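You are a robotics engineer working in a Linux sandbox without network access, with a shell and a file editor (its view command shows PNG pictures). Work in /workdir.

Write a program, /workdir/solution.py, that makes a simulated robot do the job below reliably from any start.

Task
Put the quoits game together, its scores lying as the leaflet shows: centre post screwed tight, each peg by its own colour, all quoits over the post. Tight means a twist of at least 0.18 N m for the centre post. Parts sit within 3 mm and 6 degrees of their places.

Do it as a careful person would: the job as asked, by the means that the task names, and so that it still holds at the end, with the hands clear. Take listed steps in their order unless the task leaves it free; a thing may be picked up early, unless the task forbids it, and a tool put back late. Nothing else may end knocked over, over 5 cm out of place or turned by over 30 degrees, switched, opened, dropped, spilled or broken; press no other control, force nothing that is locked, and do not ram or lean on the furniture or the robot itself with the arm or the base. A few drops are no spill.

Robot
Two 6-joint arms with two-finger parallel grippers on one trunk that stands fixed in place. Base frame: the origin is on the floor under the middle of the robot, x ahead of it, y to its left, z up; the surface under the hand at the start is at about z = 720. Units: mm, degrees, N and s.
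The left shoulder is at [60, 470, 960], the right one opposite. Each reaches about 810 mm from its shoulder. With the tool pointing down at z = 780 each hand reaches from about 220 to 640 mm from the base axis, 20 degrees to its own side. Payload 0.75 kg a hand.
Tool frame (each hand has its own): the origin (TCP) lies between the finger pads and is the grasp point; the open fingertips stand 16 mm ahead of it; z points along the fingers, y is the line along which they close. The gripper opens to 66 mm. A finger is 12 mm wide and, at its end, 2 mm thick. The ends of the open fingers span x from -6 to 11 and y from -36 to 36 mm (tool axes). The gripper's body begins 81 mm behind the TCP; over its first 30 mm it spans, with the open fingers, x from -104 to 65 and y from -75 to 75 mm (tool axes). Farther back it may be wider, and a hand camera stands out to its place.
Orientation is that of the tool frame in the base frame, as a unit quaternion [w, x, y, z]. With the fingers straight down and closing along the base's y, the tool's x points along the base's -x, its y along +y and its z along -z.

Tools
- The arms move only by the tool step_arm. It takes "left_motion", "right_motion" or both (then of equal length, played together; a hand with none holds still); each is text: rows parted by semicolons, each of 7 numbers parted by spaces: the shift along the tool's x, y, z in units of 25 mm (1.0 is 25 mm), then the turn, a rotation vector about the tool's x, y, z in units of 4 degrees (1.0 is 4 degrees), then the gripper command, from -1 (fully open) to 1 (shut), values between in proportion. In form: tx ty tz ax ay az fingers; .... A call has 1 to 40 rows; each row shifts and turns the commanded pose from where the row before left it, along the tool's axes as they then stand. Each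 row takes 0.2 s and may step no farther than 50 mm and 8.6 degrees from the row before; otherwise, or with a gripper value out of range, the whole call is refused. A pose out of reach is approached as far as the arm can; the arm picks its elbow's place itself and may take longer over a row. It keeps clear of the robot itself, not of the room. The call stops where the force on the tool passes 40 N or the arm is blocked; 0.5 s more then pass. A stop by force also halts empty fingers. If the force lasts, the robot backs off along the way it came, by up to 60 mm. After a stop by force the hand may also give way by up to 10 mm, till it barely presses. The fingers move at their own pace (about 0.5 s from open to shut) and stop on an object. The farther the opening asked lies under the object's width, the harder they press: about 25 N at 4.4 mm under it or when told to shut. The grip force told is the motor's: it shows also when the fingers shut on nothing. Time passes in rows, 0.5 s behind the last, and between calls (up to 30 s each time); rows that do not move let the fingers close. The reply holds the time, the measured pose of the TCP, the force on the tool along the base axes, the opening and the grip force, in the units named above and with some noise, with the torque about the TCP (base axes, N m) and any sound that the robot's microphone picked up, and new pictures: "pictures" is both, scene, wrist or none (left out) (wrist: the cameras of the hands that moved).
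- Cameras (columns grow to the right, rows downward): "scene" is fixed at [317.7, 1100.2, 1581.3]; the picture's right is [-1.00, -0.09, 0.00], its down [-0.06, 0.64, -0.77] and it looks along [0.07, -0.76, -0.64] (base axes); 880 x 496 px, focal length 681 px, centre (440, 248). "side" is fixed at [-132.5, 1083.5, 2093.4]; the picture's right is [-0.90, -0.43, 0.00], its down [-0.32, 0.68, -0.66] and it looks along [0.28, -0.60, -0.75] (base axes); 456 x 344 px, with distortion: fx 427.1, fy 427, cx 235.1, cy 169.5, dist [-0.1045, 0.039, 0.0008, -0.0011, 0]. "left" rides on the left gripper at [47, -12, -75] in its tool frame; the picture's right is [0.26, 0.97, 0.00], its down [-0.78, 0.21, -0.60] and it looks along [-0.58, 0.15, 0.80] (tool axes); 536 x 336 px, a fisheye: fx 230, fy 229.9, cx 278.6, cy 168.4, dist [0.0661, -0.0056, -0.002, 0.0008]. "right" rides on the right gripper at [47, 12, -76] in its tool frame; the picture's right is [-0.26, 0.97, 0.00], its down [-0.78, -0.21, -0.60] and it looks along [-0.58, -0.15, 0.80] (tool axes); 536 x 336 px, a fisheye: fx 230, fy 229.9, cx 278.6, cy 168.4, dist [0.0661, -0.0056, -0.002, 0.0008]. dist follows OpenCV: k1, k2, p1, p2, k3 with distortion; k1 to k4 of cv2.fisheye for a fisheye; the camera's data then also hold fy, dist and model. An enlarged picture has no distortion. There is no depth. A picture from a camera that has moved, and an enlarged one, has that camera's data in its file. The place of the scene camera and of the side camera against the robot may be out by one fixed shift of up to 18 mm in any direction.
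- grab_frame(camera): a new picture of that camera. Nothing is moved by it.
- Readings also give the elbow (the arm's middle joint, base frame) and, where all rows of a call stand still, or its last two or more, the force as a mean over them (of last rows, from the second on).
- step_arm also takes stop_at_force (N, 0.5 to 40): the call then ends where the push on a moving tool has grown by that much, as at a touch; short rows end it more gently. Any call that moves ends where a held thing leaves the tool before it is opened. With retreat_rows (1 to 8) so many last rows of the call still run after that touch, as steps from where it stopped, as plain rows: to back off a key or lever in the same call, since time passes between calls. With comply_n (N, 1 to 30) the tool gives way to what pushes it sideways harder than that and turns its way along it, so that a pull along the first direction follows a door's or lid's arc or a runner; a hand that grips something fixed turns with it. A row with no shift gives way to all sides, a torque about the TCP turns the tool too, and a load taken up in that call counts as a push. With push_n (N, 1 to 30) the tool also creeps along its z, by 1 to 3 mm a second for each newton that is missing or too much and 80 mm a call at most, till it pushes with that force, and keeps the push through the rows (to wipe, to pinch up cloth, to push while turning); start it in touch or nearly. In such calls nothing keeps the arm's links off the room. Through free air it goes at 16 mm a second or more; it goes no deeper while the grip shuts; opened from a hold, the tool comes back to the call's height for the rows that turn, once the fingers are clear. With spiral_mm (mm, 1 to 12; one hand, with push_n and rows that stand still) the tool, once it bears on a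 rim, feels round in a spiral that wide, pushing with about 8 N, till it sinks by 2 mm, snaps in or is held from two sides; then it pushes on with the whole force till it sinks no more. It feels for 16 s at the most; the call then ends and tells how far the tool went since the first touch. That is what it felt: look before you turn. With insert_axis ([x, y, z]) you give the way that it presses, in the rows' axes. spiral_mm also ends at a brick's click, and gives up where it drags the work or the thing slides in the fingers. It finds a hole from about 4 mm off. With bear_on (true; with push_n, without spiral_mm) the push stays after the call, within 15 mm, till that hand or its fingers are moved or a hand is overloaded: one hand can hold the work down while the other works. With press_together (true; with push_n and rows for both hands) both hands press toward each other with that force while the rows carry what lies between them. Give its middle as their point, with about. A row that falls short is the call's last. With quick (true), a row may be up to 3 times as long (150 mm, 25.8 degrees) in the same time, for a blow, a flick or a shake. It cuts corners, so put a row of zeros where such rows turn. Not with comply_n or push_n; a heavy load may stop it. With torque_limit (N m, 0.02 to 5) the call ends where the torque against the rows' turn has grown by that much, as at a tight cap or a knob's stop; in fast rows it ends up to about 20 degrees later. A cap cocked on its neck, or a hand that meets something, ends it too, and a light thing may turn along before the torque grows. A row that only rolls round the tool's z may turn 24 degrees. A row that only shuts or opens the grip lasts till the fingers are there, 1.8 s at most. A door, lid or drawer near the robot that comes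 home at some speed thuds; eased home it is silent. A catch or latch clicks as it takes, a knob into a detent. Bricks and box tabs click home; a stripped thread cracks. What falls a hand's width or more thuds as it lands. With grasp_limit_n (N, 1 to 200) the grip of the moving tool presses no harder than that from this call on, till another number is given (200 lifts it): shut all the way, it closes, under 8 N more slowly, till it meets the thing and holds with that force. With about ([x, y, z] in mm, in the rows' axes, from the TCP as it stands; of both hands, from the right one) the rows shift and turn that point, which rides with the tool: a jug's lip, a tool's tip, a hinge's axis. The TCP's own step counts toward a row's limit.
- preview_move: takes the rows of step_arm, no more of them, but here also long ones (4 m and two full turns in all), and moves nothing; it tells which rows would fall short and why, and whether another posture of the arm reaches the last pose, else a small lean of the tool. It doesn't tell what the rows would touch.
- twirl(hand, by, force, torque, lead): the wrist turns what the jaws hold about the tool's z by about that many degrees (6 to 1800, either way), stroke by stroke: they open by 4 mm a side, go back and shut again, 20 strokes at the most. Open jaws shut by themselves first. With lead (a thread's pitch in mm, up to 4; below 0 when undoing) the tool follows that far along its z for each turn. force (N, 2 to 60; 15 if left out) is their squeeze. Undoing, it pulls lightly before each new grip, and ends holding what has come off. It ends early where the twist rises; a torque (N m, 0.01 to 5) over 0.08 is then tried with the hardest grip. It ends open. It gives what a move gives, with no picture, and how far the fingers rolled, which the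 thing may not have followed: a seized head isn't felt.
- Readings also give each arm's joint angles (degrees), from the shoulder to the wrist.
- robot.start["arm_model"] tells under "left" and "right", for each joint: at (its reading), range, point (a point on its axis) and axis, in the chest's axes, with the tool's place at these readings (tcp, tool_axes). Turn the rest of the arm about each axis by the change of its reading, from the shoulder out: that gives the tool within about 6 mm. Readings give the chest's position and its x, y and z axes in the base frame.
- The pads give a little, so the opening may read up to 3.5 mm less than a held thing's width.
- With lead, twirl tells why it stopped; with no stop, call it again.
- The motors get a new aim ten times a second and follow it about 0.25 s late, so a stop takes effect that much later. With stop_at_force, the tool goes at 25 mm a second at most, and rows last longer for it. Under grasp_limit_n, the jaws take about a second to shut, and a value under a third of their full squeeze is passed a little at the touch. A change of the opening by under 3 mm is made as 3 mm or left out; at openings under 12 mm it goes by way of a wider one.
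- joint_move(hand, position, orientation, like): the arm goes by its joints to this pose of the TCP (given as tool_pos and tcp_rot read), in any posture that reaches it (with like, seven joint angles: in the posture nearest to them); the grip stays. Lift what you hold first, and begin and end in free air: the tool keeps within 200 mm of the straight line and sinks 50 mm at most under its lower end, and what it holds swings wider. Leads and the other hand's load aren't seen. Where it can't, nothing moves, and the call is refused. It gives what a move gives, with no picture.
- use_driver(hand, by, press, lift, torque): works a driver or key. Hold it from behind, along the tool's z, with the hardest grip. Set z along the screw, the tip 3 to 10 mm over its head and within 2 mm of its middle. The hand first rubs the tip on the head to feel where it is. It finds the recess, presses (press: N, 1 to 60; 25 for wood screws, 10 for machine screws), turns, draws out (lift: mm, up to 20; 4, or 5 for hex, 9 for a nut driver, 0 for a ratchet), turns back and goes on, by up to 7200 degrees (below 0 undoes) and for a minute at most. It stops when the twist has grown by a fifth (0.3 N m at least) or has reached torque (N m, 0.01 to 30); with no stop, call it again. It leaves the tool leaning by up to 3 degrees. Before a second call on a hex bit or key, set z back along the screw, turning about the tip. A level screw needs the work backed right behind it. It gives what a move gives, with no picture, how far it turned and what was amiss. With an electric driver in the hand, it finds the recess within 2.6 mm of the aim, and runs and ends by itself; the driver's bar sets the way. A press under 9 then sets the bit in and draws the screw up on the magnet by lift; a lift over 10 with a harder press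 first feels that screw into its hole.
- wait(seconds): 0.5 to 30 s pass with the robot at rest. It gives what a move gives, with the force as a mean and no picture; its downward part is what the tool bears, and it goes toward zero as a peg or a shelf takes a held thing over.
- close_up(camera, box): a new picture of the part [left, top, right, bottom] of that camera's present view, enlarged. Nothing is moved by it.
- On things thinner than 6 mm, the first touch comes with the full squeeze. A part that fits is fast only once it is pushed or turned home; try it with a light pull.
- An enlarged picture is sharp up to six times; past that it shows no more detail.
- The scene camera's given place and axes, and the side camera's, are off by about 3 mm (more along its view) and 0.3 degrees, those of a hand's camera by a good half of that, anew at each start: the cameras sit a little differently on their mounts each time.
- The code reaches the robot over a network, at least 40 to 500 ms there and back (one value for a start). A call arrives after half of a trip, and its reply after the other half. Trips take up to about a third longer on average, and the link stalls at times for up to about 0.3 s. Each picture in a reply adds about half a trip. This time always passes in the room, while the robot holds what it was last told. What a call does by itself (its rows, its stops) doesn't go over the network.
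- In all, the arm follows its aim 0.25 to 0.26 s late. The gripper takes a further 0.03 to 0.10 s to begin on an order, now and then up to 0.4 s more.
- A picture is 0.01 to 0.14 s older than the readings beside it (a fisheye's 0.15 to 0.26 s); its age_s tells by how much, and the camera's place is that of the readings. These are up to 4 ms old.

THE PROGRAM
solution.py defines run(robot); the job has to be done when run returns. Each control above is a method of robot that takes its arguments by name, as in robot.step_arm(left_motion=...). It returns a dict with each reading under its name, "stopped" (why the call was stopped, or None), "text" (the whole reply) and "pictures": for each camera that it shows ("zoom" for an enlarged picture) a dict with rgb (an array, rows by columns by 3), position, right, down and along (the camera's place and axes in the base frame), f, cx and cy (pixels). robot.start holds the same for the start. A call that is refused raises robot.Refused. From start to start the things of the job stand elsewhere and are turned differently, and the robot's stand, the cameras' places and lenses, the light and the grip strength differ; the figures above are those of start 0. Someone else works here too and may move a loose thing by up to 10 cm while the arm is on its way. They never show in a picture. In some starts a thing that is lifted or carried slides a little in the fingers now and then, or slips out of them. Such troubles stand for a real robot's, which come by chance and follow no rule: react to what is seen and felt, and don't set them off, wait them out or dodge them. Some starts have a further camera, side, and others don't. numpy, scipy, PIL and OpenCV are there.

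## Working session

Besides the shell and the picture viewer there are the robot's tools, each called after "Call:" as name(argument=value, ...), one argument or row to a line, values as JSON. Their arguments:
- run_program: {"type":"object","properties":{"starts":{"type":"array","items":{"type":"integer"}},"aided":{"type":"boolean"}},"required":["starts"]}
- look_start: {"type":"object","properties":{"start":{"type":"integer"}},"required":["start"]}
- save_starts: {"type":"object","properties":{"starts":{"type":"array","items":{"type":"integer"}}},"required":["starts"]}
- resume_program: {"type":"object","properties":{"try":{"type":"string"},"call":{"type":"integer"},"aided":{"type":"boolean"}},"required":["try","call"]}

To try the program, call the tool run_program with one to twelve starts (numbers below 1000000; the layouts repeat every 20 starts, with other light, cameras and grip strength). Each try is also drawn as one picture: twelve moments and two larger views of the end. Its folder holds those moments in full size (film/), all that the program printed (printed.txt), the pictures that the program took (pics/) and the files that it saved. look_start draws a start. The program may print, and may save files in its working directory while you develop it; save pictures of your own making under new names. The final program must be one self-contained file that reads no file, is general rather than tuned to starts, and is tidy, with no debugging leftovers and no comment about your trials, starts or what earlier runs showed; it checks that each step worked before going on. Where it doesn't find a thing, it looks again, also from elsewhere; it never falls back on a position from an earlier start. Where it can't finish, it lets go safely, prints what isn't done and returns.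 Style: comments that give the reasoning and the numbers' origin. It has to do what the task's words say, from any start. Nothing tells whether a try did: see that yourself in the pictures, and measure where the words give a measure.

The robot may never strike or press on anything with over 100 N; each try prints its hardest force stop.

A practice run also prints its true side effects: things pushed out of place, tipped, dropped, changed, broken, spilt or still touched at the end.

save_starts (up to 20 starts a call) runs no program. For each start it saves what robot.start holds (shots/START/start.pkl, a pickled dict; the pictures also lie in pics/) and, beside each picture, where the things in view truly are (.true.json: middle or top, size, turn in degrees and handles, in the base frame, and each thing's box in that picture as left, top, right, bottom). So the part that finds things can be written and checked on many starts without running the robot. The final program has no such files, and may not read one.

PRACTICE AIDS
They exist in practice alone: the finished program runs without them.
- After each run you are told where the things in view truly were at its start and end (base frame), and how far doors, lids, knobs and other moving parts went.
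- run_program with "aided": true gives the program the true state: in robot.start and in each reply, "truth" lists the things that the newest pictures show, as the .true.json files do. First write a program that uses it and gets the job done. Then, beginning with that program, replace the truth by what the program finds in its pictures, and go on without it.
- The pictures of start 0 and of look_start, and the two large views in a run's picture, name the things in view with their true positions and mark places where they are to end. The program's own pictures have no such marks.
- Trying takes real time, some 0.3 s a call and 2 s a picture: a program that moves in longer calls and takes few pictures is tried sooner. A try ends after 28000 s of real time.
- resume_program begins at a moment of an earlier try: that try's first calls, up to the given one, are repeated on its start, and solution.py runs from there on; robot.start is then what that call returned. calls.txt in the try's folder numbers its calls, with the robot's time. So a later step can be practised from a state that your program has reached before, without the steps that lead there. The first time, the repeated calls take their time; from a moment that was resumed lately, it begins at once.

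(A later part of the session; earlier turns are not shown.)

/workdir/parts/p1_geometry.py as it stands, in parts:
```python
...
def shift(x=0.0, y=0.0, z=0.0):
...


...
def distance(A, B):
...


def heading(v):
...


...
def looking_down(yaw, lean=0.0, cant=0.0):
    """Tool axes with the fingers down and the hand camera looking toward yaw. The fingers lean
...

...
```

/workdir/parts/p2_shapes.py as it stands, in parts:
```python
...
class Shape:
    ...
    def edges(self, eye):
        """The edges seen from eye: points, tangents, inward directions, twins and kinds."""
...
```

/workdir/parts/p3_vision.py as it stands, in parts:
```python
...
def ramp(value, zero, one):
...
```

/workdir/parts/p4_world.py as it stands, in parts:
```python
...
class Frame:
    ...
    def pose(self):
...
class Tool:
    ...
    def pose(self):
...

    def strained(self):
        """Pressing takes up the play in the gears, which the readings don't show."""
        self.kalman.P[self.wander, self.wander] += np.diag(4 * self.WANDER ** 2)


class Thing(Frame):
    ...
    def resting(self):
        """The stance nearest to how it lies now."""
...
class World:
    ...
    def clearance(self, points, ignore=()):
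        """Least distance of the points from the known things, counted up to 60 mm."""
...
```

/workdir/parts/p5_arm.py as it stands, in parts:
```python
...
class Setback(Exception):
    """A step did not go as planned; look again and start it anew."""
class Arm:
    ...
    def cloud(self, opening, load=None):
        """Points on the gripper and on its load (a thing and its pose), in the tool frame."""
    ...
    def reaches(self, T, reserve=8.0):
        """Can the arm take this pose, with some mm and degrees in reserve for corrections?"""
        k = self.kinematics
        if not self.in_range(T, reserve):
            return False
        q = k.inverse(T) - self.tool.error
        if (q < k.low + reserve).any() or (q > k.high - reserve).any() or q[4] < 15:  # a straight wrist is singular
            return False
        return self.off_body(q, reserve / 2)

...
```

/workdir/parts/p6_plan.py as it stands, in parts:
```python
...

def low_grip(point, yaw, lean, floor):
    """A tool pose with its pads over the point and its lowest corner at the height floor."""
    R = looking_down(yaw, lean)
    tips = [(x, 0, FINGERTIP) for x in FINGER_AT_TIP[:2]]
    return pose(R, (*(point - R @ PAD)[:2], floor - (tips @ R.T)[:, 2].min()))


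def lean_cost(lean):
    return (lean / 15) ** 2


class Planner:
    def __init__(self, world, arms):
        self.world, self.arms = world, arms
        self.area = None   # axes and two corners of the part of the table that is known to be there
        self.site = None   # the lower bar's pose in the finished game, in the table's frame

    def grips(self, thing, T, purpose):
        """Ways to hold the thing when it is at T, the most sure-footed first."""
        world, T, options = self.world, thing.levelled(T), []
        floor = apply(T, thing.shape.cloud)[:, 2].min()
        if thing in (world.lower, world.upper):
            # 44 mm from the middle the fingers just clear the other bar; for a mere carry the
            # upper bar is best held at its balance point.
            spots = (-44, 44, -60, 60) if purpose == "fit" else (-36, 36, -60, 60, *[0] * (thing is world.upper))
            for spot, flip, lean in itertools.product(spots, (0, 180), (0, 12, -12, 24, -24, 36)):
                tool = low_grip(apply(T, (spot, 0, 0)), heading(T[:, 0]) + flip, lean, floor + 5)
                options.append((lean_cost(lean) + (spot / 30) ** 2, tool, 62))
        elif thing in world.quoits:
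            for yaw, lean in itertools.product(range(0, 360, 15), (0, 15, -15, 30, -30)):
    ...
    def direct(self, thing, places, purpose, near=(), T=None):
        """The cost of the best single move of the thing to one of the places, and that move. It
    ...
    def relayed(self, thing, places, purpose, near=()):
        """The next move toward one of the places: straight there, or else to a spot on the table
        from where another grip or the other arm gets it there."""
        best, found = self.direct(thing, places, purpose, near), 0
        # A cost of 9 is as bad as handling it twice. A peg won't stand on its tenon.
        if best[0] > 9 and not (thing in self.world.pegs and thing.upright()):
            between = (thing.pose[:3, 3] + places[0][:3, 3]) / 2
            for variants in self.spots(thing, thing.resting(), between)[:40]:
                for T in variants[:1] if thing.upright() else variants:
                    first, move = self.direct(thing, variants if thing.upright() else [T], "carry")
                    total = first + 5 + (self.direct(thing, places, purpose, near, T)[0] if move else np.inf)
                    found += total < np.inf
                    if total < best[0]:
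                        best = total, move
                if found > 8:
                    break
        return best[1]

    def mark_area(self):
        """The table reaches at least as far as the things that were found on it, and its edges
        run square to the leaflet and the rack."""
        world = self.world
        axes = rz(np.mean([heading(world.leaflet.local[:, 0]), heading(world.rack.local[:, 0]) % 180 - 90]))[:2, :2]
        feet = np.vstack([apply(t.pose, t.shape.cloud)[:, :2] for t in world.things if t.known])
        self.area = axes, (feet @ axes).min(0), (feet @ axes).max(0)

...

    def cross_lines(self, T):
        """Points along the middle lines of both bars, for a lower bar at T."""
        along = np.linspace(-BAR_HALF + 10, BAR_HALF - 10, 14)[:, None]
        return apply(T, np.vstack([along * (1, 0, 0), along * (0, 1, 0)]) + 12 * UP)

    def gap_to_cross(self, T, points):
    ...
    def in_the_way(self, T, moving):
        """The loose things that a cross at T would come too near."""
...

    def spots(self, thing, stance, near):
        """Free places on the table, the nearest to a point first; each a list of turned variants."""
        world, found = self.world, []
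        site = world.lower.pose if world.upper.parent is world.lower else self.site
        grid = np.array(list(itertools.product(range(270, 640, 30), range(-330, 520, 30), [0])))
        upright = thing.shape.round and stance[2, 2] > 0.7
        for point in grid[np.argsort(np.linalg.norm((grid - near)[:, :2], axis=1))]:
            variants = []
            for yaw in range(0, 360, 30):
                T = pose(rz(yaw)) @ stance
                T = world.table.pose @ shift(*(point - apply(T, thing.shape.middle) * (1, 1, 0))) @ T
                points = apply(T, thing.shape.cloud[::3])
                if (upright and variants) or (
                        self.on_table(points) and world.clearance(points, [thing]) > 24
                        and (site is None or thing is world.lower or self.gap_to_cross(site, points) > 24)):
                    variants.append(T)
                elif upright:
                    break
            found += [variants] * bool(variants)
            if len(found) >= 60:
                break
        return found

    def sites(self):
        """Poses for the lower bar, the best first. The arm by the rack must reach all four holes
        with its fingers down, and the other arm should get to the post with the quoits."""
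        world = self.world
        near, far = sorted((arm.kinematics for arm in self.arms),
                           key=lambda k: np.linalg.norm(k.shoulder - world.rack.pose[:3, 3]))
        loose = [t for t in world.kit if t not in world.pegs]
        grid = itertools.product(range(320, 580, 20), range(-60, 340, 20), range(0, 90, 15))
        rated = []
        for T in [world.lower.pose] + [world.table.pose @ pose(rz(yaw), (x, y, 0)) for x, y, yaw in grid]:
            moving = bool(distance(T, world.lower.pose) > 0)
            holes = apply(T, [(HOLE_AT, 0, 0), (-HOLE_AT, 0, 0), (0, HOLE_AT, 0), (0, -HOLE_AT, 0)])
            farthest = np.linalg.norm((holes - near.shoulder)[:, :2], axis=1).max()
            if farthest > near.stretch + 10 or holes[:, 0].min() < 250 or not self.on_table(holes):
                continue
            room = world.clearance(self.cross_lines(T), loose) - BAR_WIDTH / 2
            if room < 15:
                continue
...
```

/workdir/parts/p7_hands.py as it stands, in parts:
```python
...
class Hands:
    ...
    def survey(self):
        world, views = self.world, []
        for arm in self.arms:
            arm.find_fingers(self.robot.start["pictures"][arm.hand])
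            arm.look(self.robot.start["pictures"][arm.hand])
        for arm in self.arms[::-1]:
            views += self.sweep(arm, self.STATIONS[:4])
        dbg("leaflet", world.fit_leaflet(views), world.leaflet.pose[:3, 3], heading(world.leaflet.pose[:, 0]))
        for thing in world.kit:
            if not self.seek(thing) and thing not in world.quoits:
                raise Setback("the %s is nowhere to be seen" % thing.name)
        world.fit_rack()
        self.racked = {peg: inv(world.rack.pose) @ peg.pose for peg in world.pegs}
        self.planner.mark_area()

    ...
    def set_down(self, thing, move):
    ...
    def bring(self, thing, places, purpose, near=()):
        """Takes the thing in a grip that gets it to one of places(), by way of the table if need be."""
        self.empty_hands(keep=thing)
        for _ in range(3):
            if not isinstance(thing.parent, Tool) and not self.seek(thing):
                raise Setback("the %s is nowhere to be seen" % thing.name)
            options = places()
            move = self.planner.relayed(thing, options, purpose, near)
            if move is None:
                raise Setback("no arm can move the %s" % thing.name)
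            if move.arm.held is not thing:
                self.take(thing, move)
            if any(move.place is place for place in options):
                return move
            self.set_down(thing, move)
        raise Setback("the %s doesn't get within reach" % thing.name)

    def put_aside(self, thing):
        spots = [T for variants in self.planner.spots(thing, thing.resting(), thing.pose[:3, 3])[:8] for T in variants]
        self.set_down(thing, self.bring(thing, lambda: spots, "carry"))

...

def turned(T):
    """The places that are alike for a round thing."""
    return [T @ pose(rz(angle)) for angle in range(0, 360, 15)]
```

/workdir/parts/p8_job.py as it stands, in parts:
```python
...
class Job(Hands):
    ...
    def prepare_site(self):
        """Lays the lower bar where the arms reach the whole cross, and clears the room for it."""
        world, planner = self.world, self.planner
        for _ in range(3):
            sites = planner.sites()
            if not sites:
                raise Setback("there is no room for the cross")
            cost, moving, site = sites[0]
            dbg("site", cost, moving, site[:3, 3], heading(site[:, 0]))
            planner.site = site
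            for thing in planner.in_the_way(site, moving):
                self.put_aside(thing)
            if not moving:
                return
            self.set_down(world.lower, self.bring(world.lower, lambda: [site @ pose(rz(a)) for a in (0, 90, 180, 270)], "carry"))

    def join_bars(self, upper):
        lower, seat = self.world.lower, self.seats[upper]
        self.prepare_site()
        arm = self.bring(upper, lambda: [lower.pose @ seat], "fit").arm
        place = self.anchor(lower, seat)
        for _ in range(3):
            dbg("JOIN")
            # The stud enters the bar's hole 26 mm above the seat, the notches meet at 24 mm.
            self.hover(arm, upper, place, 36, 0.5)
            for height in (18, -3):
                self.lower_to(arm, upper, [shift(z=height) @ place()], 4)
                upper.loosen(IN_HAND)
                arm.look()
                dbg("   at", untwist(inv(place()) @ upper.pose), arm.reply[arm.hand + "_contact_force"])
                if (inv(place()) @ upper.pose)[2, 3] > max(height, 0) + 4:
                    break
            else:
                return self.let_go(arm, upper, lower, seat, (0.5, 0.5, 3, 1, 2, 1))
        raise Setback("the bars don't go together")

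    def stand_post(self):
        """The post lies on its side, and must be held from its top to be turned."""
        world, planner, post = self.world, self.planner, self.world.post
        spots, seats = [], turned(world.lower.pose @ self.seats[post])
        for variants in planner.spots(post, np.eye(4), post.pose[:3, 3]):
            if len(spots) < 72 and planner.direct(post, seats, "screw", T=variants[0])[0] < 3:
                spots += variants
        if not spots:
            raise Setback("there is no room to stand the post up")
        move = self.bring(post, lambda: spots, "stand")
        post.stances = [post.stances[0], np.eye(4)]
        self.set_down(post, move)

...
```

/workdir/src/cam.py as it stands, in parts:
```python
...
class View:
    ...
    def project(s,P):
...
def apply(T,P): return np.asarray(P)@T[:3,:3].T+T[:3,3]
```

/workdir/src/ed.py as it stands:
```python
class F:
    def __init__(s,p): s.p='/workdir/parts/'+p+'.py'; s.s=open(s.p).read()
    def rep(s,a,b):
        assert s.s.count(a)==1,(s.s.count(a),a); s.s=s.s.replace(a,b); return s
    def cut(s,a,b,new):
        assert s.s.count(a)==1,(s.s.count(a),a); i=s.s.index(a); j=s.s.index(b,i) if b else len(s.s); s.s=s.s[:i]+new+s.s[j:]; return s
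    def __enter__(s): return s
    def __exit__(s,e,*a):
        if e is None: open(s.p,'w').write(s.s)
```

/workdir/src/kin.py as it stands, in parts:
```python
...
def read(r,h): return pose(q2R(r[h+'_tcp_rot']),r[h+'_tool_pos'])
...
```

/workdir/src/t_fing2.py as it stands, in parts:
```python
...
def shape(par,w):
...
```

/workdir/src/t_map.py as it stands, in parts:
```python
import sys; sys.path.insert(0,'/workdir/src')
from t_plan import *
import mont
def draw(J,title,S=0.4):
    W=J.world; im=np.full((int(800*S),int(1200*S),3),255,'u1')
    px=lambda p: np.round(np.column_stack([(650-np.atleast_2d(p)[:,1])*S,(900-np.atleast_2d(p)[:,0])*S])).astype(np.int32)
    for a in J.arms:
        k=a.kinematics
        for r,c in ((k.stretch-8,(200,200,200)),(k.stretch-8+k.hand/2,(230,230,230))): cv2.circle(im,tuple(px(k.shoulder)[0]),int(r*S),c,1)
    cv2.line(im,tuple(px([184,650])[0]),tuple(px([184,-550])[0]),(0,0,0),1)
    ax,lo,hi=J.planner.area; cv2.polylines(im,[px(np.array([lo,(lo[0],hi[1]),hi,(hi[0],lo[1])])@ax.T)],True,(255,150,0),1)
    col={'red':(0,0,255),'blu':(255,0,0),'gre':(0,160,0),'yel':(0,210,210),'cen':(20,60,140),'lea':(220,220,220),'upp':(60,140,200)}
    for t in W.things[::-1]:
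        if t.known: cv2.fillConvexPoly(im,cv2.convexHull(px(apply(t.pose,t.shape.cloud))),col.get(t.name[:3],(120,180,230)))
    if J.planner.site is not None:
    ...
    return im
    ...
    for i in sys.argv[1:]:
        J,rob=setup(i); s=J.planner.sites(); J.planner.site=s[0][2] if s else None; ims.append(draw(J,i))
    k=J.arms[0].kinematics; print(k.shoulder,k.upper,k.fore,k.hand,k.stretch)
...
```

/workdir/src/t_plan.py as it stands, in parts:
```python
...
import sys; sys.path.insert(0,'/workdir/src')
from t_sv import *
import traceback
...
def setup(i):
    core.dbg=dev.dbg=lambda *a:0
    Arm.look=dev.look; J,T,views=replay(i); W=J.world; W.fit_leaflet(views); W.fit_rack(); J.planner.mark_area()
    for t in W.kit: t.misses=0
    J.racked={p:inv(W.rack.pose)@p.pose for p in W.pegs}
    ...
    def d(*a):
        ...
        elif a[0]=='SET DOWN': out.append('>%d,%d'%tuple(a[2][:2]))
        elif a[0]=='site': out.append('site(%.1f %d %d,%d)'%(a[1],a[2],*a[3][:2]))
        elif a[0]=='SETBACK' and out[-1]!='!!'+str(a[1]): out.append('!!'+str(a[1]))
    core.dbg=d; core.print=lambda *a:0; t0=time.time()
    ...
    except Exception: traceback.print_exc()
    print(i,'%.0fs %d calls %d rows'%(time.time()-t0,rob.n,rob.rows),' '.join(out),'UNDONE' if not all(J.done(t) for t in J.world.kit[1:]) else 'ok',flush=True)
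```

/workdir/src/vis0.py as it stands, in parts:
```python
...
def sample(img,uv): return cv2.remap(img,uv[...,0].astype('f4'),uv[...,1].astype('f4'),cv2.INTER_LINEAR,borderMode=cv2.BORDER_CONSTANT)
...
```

View /workdir/v/a.png

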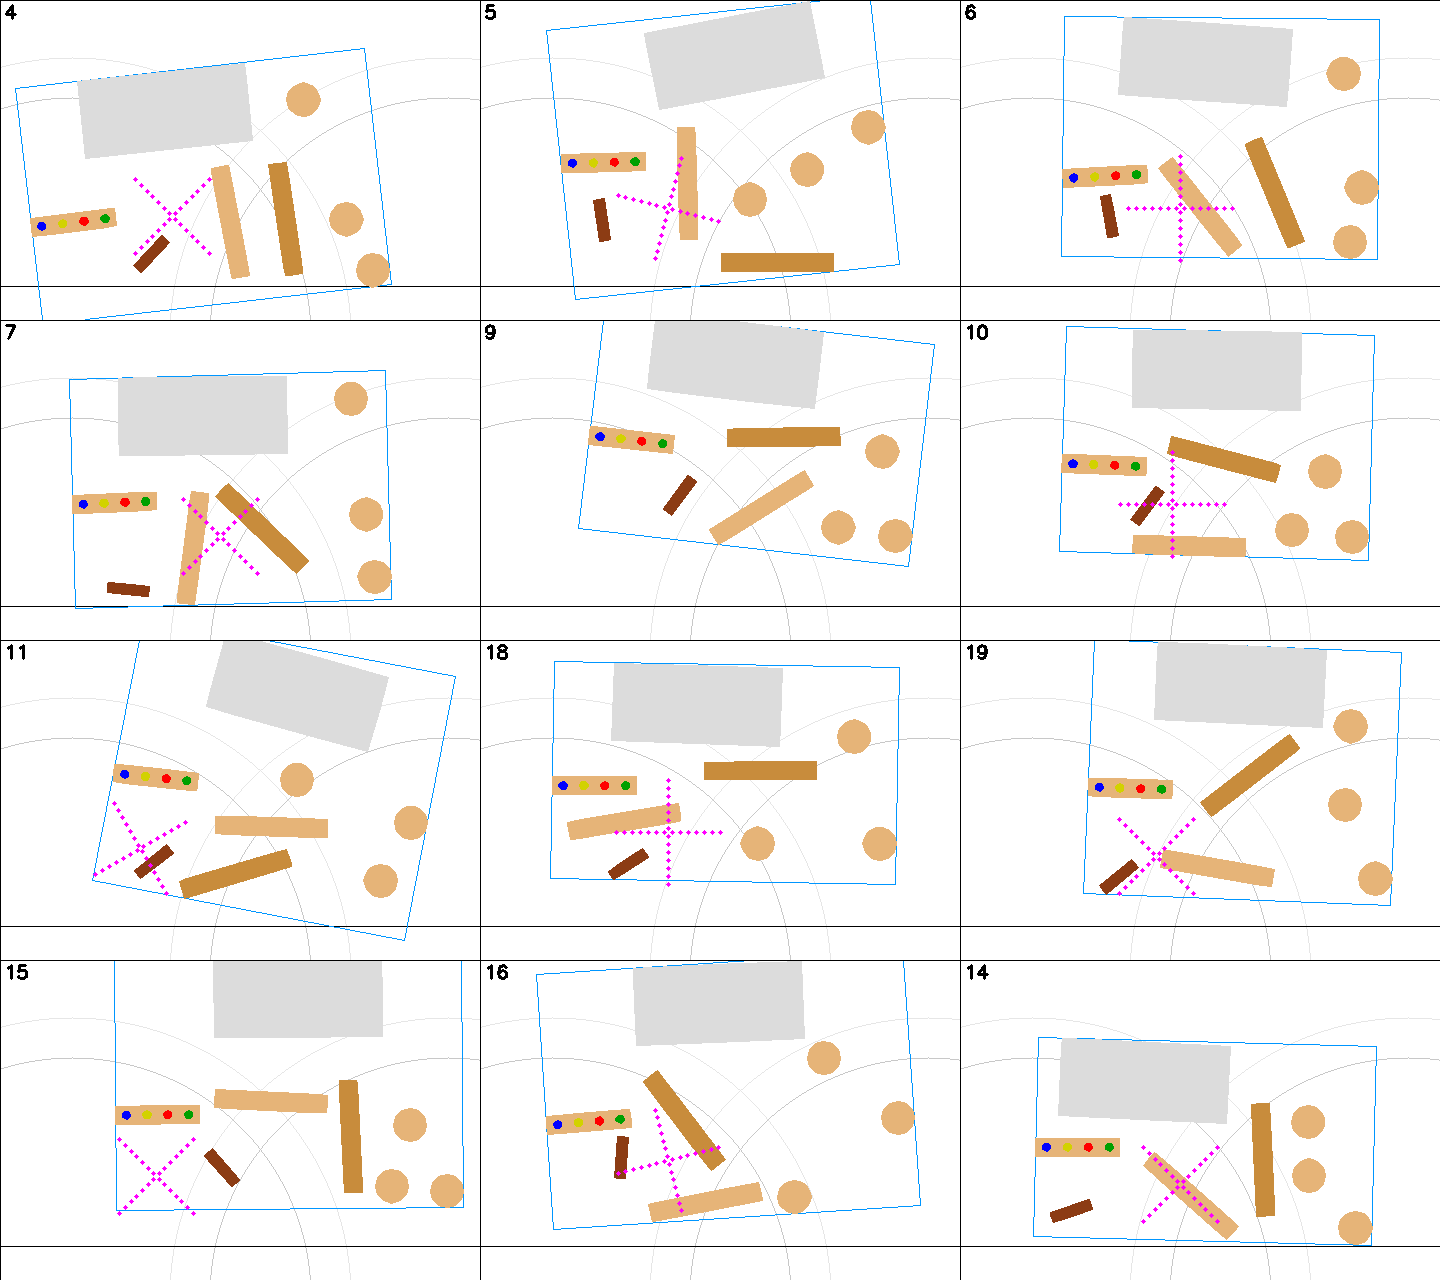

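```bash
cd /workdir; cat > /tmp/e.py <<'EOF'
import sys; sys.path.insert(0,'/workdir/src')
from ed import F
with F('p5_arm') as f:
    f.rep('''        if (q < k.low + reserve).any() or (q > k.high - reserve).any() or q[4] < 15:  # a straight wrist is singular
''','''        spare = reserve * np.array([1, 0.3, 1, 1, 1, 1])  # a degree at the shoulder is 10 mm at the tool
        if (q < k.low + spare).any() or (q > k.high - spare).any() or q[4] < 15:  # a straight wrist is singular
''')
with F('p6_plan') as f:
    f.cut('def low_grip','def lean_cost','''def low_grip(point, R, floor, opening):
    """A tool pose with the axes R, its pads over the point and its lowest corner at the height floor."""
    across = opening / 2 + FINGER_AT_TIP[3]
    tips = [(x, y, FINGERTIP) for x in FINGER_AT_TIP[:2] for y in (-across, across)]
    return pose(R, (*(point - R @ PAD)[:2], floor - (tips @ R.T)[:, 2].min()))


def turned(T, step=15):
    """The place T at all turns about its z."""
    return [T @ pose(rz(angle)) for angle in range(0, 360, step)]


''')
    f.rep('''        self.area = None   # axes and two corners of the part of the table that is known to be there
''','''        self.edges = None  # the lines that bound the table top
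''')
    f.rep("in the finished game, in the table's frame","in the finished game")
    f.cut('''        if thing in (world.lower, world.upper):''','''    def strain''','''        # By the robot's platform, the gripper's rails may have room only if it is canted sideways.
        if thing in (world.lower, world.upper):
            # 44 mm from the middle the fingers just clear the other bar; for a mere carry the
            # upper bar is best held at its balance point.
            spots = (-44, 44, -60, 60) if purpose == "fit" else (-36, 36, -60, 60, *[0] * (thing is world.upper))
            ways = list(itertools.product(spots, (0, 12, -12, 24, -24, 36), [0]))
            ways += itertools.product((-36, 36), (0, 20, -20, 36), (8, -8, 16, -16) * (purpose == "carry"))
            for (spot, lean, cant), flip in itertools.product(ways, (0, 180)):
                R, opening = looking_down(heading(T[:, 0]) + flip, lean, cant), 54 if cant else 62
                tool = low_grip(apply(T, (spot, 0, 0)), R, floor + (1 if cant else 5), opening)
                options.append((lean_cost(lean) + (spot / 30) ** 2 + abs(cant), tool, opening))
        elif thing in world.quoits:
            for yaw, lean in itertools.product(range(0, 360, 15), (0, 12, -12, 22, -22, 31, -31, 40)):
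                options.append((lean_cost(lean), low_grip(T[:3, 3], looking_down(yaw, lean), floor + 1, 35), 35))
        else:
            radius, length = (POST_RADIUS, POST_LENGTH) if thing is world.post else (PEG_RADIUS, PEG_LENGTH)
            if T[2, 2] > 0.7:
                leans = (0,) if purpose == "screw" else (0, 10, -10, 20, -20, 30)
                for yaw, lean in itertools.product(range(0, 360, 15), leans):
                    R = looking_down(yaw, lean)
                    tool = pose(R, apply(T, (72 if thing is world.post else 42) * UP) - R @ (PAD * (purpose != "screw", 1, 1)))
                    options.append((lean_cost(lean), tool, 2 * radius + 18))
            else:
                # To stand a pin up, the hand leans toward its foot and ends leaning the other way.
                ways = ([(180, 40, 0), (180, 30, 0), (0, -28, 0), (180, 20, 0), (0, -20, 0)] if purpose == "stand"
                        else itertools.product((0, 180), (0, 15, -15, 30), (0, 14, -14, 28, -28)))
                spot = length - radius - 16 if purpose == "stand" else length / 2
                for flip, lean, cant in ways:
                    R, opening = looking_down(heading(T[:, 2]) + flip, lean, cant), 2 * radius + (11 if cant else 22)
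                    tool = low_grip(apply(T, spot * UP), R, floor + (0.5 if cant else 2.5), opening)
                    options.append((lean_cost(45 * (purpose == "stand") - abs(lean)) + abs(cant) / 3, tool, opening))
        return sorted((Grip(cost, inv(T) @ tool, opening) for cost, tool, opening in options), key=lambda g: g.cost)

''')
    f.rep('''            for variants in self.spots(thing, thing.resting(), between)[:40]:
''','''            for variants in itertools.islice(self.spots(thing, thing.resting(), between), 80):
''')
    f.cut('''    def mark_area''','''    def cross_lines''','''    def map_table(self, views):
        """The table top is the hull of the largest patch that the pictures show in its colour."""
        grid = np.stack(np.broadcast_arrays(np.arange(Arm.PLATFORM_X, 950, 10)[:, None], np.arange(-800, 800, 10),
                                            self.world.table.pose[2, 3]), -1)
        votes = 0
        for picture, eye in views:
            pixels = picture.project(apply(inv(eye), grid))
            votes += sample(picture.clear, pixels) * (sample(picture.maps[KINDS.index("table")], pixels) - 0.6)
        patches = cv2.morphologyEx((votes > 0).astype(np.uint8), cv2.MORPH_OPEN, np.ones((3, 3)))
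        _, labels, stats, _ = cv2.connectedComponentsWithStats(cv2.morphologyEx(patches, cv2.MORPH_CLOSE, np.ones((1, 11))))
        self.edges = ConvexHull(grid[labels == 1 + stats[1:, cv2.CC_STAT_AREA].argmax(), :2]).equations

    def on_table(self, points):
        return (points[:, :2] @ self.edges[:, :2].T + self.edges[:, 2]).max() < -15

''')
    f.cut('''    def spots(self''',None,'''    def spots(self, thing, stance, near):
        """Yields free places on the table, first those near a point and in easy reach; each is a
        list of turned variants."""
        world = self.world
        site = world.lower.pose if world.upper.parent is world.lower else self.site
        grid = np.array(list(itertools.product(range(270, 640, 30), range(-540, 640, 30), [0])))
        out = np.min([np.linalg.norm((grid - arm.kinematics.shoulder)[:, :2], axis=1) for arm in self.arms], axis=0)
        rank = np.linalg.norm((grid - near)[:, :2], axis=1) + 2 * np.maximum(out - 540, 0) + 2 * np.maximum(310 - grid[:, 0], 0)
        upright = thing.shape.round and stance[2, 2] > 0.7
        for point in grid[np.argsort(rank)]:
            variants = []
            for T in [turn @ stance for turn in turned(np.eye(4), 30)]:
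                T = world.table.pose @ shift(*(point - apply(T, thing.shape.middle) * (1, 1, 0))) @ T
                points = apply(T, thing.shape.cloud[::3])
                if (upright and variants) or (
                        self.on_table(points) and world.clearance(points, [thing]) > 24
                        and (site is None or thing is world.lower or self.gap_to_cross(site, points) > 24)):
                    variants.append(T)
                elif upright:
                    break
            if variants:
                yield variants

    def choose_site(self):
        """Chooses the lower bar's place, and returns whether it has to be moved there. The arm by
        the rack must reach all four holes, and the other arm should get to the post with the quoits."""
        world, lower, upper = self.world, self.world.lower, self.world.upper
        near, far = sorted((arm.kinematics for arm in self.arms),
                           key=lambda k: np.linalg.norm(k.shoulder - world.rack.pose[:3, 3]))
        loose = [t for t in world.kit if t not in world.pegs]
        grid = itertools.product(range(330, 560, 20), range(-20, 340, 20), range(0, 90, 15))
        rated = []
        for T in [lower.pose] + [world.table.pose @ pose(rz(yaw), (x, y, 0)) for x, y, yaw in grid]:
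            moving = bool(distance(T, lower.pose) > 0)
            holes = apply(T, [(HOLE_AT, 0, 0), (-HOLE_AT, 0, 0), (0, HOLE_AT, 0), (0, -HOLE_AT, 0)])
            # Distances beyond the arms' stretch; leaning the hand by 15 degrees makes up for 50 mm.
            farthest = np.linalg.norm((holes - near.shoulder)[:, :2], axis=1).max() - near.stretch
            middle, across = (np.linalg.norm((T[:3, 3] - k.shoulder)[:2]) - k.stretch for k in (near, far))
            if farthest > 45 or middle > -45 or holes[:, 0].min() < 245 or not self.on_table(holes):
                continue
            room = world.clearance(self.cross_lines(T), loose) - BAR_WIDTH / 2
            if room > 15:
                rated.append((3 * moving + 6 * ramp(farthest, -65, 45) ** 2 + 4 * ramp(across, 0, 80)
                              + 3 * ramp(holes[:, 0].min(), 280, 245) + 4 * ramp(room, 38, 15)
                              + 1.5 * len(self.in_the_way(T, moving)), moving, T))
        best = np.inf, False
        for cost, moving, place in sorted(rated, key=lambda entry: entry[0])[:12]:
            for T in turned(place, 90) if moving else [place]:
                handling = [self.direct(upper, [T @ pose(rz(90))], "fit", loose, upper.pose)[0],
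                            self.direct(lower, [T], "carry", loose)[0] if moving else 0]
                total = cost + np.minimum(handling, 12).sum() / 4  # 12: by way of the table
                if total < best[0]:
                    best, self.site = (total, moving), T
        if not rated:
            raise Setback("there is no room for the cross")
        return best[1]
''')
with F('p7_hands') as f:
    f.rep("self.planner.mark_area()","self.planner.map_table(views)")
    f.cut('''

def turned(T):''',None,'')
    f.rep('''        spots = [T for variants in self.planner.spots(thing, thing.resting(), thing.pose[:3, 3])[:8] for T in variants]
''','''        spots = sum(itertools.islice(self.planner.spots(thing, thing.resting(), thing.pose[:3, 3]), 10), [])
''')
    f.rep('''            options = places()
            move = self.planner.relayed(thing, options, purpose, near)
''','''            options = places()
            move = self.planner.relayed(thing, options, purpose, near) if options else None
''')
with F('p8_job') as f:
    f.cut('''            sites = planner.sites()''','''    def join_bars''','''            moving = planner.choose_site()
            dbg("site", moving, planner.site[:3, 3], heading(planner.site[:, 0]))
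            for thing in planner.in_the_way(planner.site, moving):
                self.put_aside(thing)
            if not moving:
                return
            self.set_down(world.lower, self.bring(world.lower, lambda: [planner.site], "carry"))

''')
    f.rep('''        for variants in planner.spots(post, np.eye(4), post.pose[:3, 3]):
            if len(spots) < 72 and planner.direct(post, seats, "screw", T=variants[0])[0] < 3:
                spots += variants
        if not spots:
            raise Setback("there is no room to stand the post up")
''','''        for variants in itertools.islice(planner.spots(post, np.eye(4), post.pose[:3, 3]), 80):
            if len(spots) < 96 and planner.direct(post, seats, "screw", T=variants[0])[0] < 3:
                spots += variants
''')
s=open('/workdir/src/t_plan.py').read()
s=s.replace("J.planner.mark_area()","J.planner.map_table(views)").replace("'site(%.1f %d %d,%d)'%(a[1],a[2],*a[3][:2])","'site(%d %d,%d %d)'%(a[1],*a[2][:2],a[3])").replace("and out[-1]!=","and out[-1:]!=[").replace("'!!'+str(a[1]): out","'!!'+str(a[1])]: out")
s=s.replace("    print(i,'%.0fs %d calls","    import t_map; cv2.imwrite('/tmp/map%s.png'%i,t_map.draw(J,i))\n    print(i,'%.0fs %d calls")
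open('/workdir/src/t_plan.py','w').write(s)
s=open('/workdir/src/t_map.py').read()
s=s.replace("ax,lo,hi=J.planner.area; cv2.polylines(im,[px(np.array([lo,(lo[0],hi[1]),hi,(hi[0],lo[1])])@ax.T)],True,(255,150,0),1)","g=np.array(list(itertools.product(range(100,900,5),range(-550,650,5)))); E=J.planner.edges; cv2.polylines(im,[cv2.convexHull(px(g[(g@E[:,:2].T+E[:,2]).max(1)<0]))],True,(255,150,0),1)")
s=s.replace("s=J.planner.sites(); J.planner.site=s[0][2] if s else None;","J.planner.choose_site();").replace("from t_plan import *","from t_sv import *").replace("    ims=[]\n","    ims=[]\n    from t_plan import setup\n")
open('/workdir/src/t_map.py','w').write(s)
EOF
python3 /tmp/e.py
cat > src/plan_all.sh <<'EOF'
export OMP_NUM_THREADS=1 OPENBLAS_NUM_THREADS=1; cd /workdir; (timeout 560 python3 src/t_plan.py $(seq 0 9) >/tmp/o1 2>&1 & timeout 560 python3 src/t_plan.py $(seq 10 19) > /tmp/o2 2>&1; wait); cat /tmp/o1 /tmp/o2 | cut -c1-400
EOF
bash src/plan_all.sh
```

```text
0 38s 359 calls 2076 rows site(1 409,200 -179) low/l1 >409,200 site(0 409,200 -179) upp/l7 cen/l1 >359,450 cen/l0 red/l0 blu/l0 gre/l0 yel/l0 q/r0 >330,0 q/l0 q/r0 >360,-30 q/l1 q/r0 >390,-60 q/l2 ok
1 29s 360 calls 2074 rows site(1 409,160 -75) low/l2 >409,160 site(0 409,160 -75) upp/l7 cen/l1 >330,209 cen/l0 red/l0 blu/l0 gre/l0 yel/l0 q/r0 >359,-29 q/l1 q/r2 >389,-59 q/l2 q/r0 >359,-59 q/l1 ok
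2 9s 288 calls 1694 rows site(1 369,100 -44) low/l1 >369,100 site(0 369,100 -44) upp/l5 cen/l1 >329,240 cen/l0 red/l0 blu/l0 gre/l0 yel/l0 q/r2 q/r2 q/r2 ok
3 10s 312 calls 1831 rows site(1 349,79 -44) cen/l0 >420,321 low/l5 >349,79 site(0 349,79 -44) upp/r3 cen/l1 >449,299 cen/l0 red/l0 blu/l0 gre/l0 yel/l0 q/r2 q/r2 q/r2 ok
4 17s 312 calls 1823 rows site(1 350,119 -44) low/l1 >350,119 site(0 350,119 -44) upp/r5 cen/l1 >385,314 cen/l1 >330,269 cen/l0 red/l0 blu/l0 gre/l0 yel/l0 q/r2 q/r2 q/r7 ok
5 46s 45 calls 243 rows site(1 409,159 0) q/r0 >360,-179 low/l1 >409,159 site(0 409,159 0) !!no arm can move the upper bar site(0 409,159 0) !!no arm can move the upper bar site(0 409,159 0) !!no arm can move the upper bar site(0 409,159 0) !!no arm can move the upper bar site(0 409,159 0) !!no arm can move the upper bar site(0 409,159 0) !!no arm can move the upper bar UNDONE
6 9s 267 calls 1612 rows site(0 384,50 38) upp/r5 cen/l0 >389,330 cen/l0 red/l0 blu/l0 gre/l0 yel/l2 q/r1 q/r2 q/r4 ok
7 42s 94 calls 538 rows site(1 349,79 -135) upp/r0 >420,-149 low/l1 >349,79 site(0 349,79 -135) upp/r5 >509,0 upp/l5 !!no arm can move the centre post UNDONE
8 13s 288 calls 1675 rows site(1 349,99 -30) low/l1 >349,99 site(0 349,99 -30) upp/l7 cen/l0 >359,269 cen/l0 red/l0 blu/l0 gre/l0 yel/l0 q/r2 q/r2 q/r2 ok
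9 57s 405 calls 2315 rows site(1 410,239 44) cen/l0 >494,64 low/l2 >410,239 site(0 410,239 44) upp/r11 >419,-89 upp/l5 cen/l1 >450,59 cen/l0 red/l0 blu/l0 gre/l0 yel/l0 q/r0 >359,0 q/l0 q/r0 >359,-29 q/l1 q/r0 >389,-59 q/l2 ok
10 11s 335 calls 1927 rows site(1 349,99 134) cen/l0 >394,344 low/l1 >349,99 site(0 349,99 134) upp/r5 cen/l0 >364,285 cen/l0 >389,359 cen/l0 red/l0 blu/l0 gre/l0 yel/l0 q/r2 q/r2 q/r2 ok
11 12s 332 calls 1860 rows site(1 369,100 45) upp/l0 >449,420 low/l2 >369,100 site(0 369,100 45) upp/l2 cen/l0 >364,195 cen/l0 >329,240 cen/l0 red/l0 blu/l0 gre/l0 yel/l0 q/r2 q/r2 q/r2 ok
12 10s 291 calls 1754 rows site(1 349,79 -44) low/l1 >349,79 site(0 349,79 -44) upp/r3 cen/l1 >389,329 cen/l0 red/l0 blu/l0 gre/l0 yel/l0 q/r2 q/r2 q/r2 ok
13 10s 290 calls 1688 rows site(1 350,99 -44) low/l1 >350,99 site(0 350,99 -44) upp/r3 cen/l0 >330,329 cen/l0 red/l0 blu/l0 gre/l0 yel/l0 q/r2 q/r2 q/r2 ok
14 11s 290 calls 1715 rows site(1 329,79 135) low/l1 >329,79 site(0 329,79 135) upp/r3 cen/l0 >329,389 cen/l0 red/l0 blu/l0 gre/l0 yel/l0 q/r1 q/r1 q/r2 ok
15 14s 334 calls 1946 rows site(1 389,60 89) cen/l0 >329,231 low/r4 >389,60 site(0 389,60 89) upp/r3 cen/l0 >285,244 cen/l0 >299,240 cen/l0 red/l0 blu/l0 gre/l0 yel/l0 q/r2 q/r2 q/r2 ok
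16 13s 332 calls 1885 rows site(1 349,80 44) upp/l0 >539,180 low/l1 >349,80 site(0 349,80 44) upp/l3 cen/l0 >360,351 cen/l0 >329,300 cen/l0 red/l0 blu/l0 gre/l0 yel/l0 q/r2 q/r2 q/r2 ok
17 10s 288 calls 1703 rows site(0 358,94 -123) upp/l4 cen/l1 >329,338 cen/l0 >389,360 cen/l0 red/l0 blu/l0 gre/l0 yel/l0 q/r2 q/r2 q/r2 ok
18 10s 290 calls 1709 rows site(1 369,100 -44) low/l1 >369,100 site(0 369,100 -44) upp/r7 cen/l1 >330,239 cen/l0 red/l0 blu/l0 gre/l0 yel/l0 q/l2 q/r2 q/r2 ok
19 14s 310 calls 1780 rows site(1 349,59 134) low/l1 >349,59 site(0 349,59 134) upp/l8 cen/l0 >334,165 cen/l0 >329,239 cen/l0 red/l0 blu/l0 gre/l0 yel/l0 q/r1 q/r1 q/r2 ok
```

```bash
cd /workdir && ls && wc -l parts/* src/* && cat parts/p1_geometry* parts/p2_shapes*
```

```text
parts
parts_bak1
pics
runs
shots
solution.py
src
start0
sv
v
    152 parts/p1_geometry.py
    232 parts/p2_shapes.py
    202 parts/p3_vision.py
    397 parts/p4_world.py
    252 parts/p5_arm.py
    210 parts/p6_plan.py
    252 parts/p7_hands.py
    198 parts/p8_job.py
      0 src/__pycache__
     16 src/cam.py
      9 src/core.py
      6 src/crop.py
     99 src/dev.py
     14 src/dv.py
      9 src/ed.py
     42 src/exp_tilt.py
     29 src/kin.py
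     22 src/mkck.py
     13 src/mont.py
     37 src/mot.py
      1 src/plan_all.sh
      7 src/replay.py
      2 src/show.sh
     13 src/sol_dev.py
     13 src/t_cls.py
     16 src/t_fing.py
     68 src/t_fing2.py
     25 src/t_map.py
     43 src/t_plan.py
     30 src/t_prof.py
     40 src/t_stiff.py
     26 src/t_sv.py
     36 src/t_world.py
     78 src/vis0.py
   2589 totalwc: src/__pycache__: Is a directory
```

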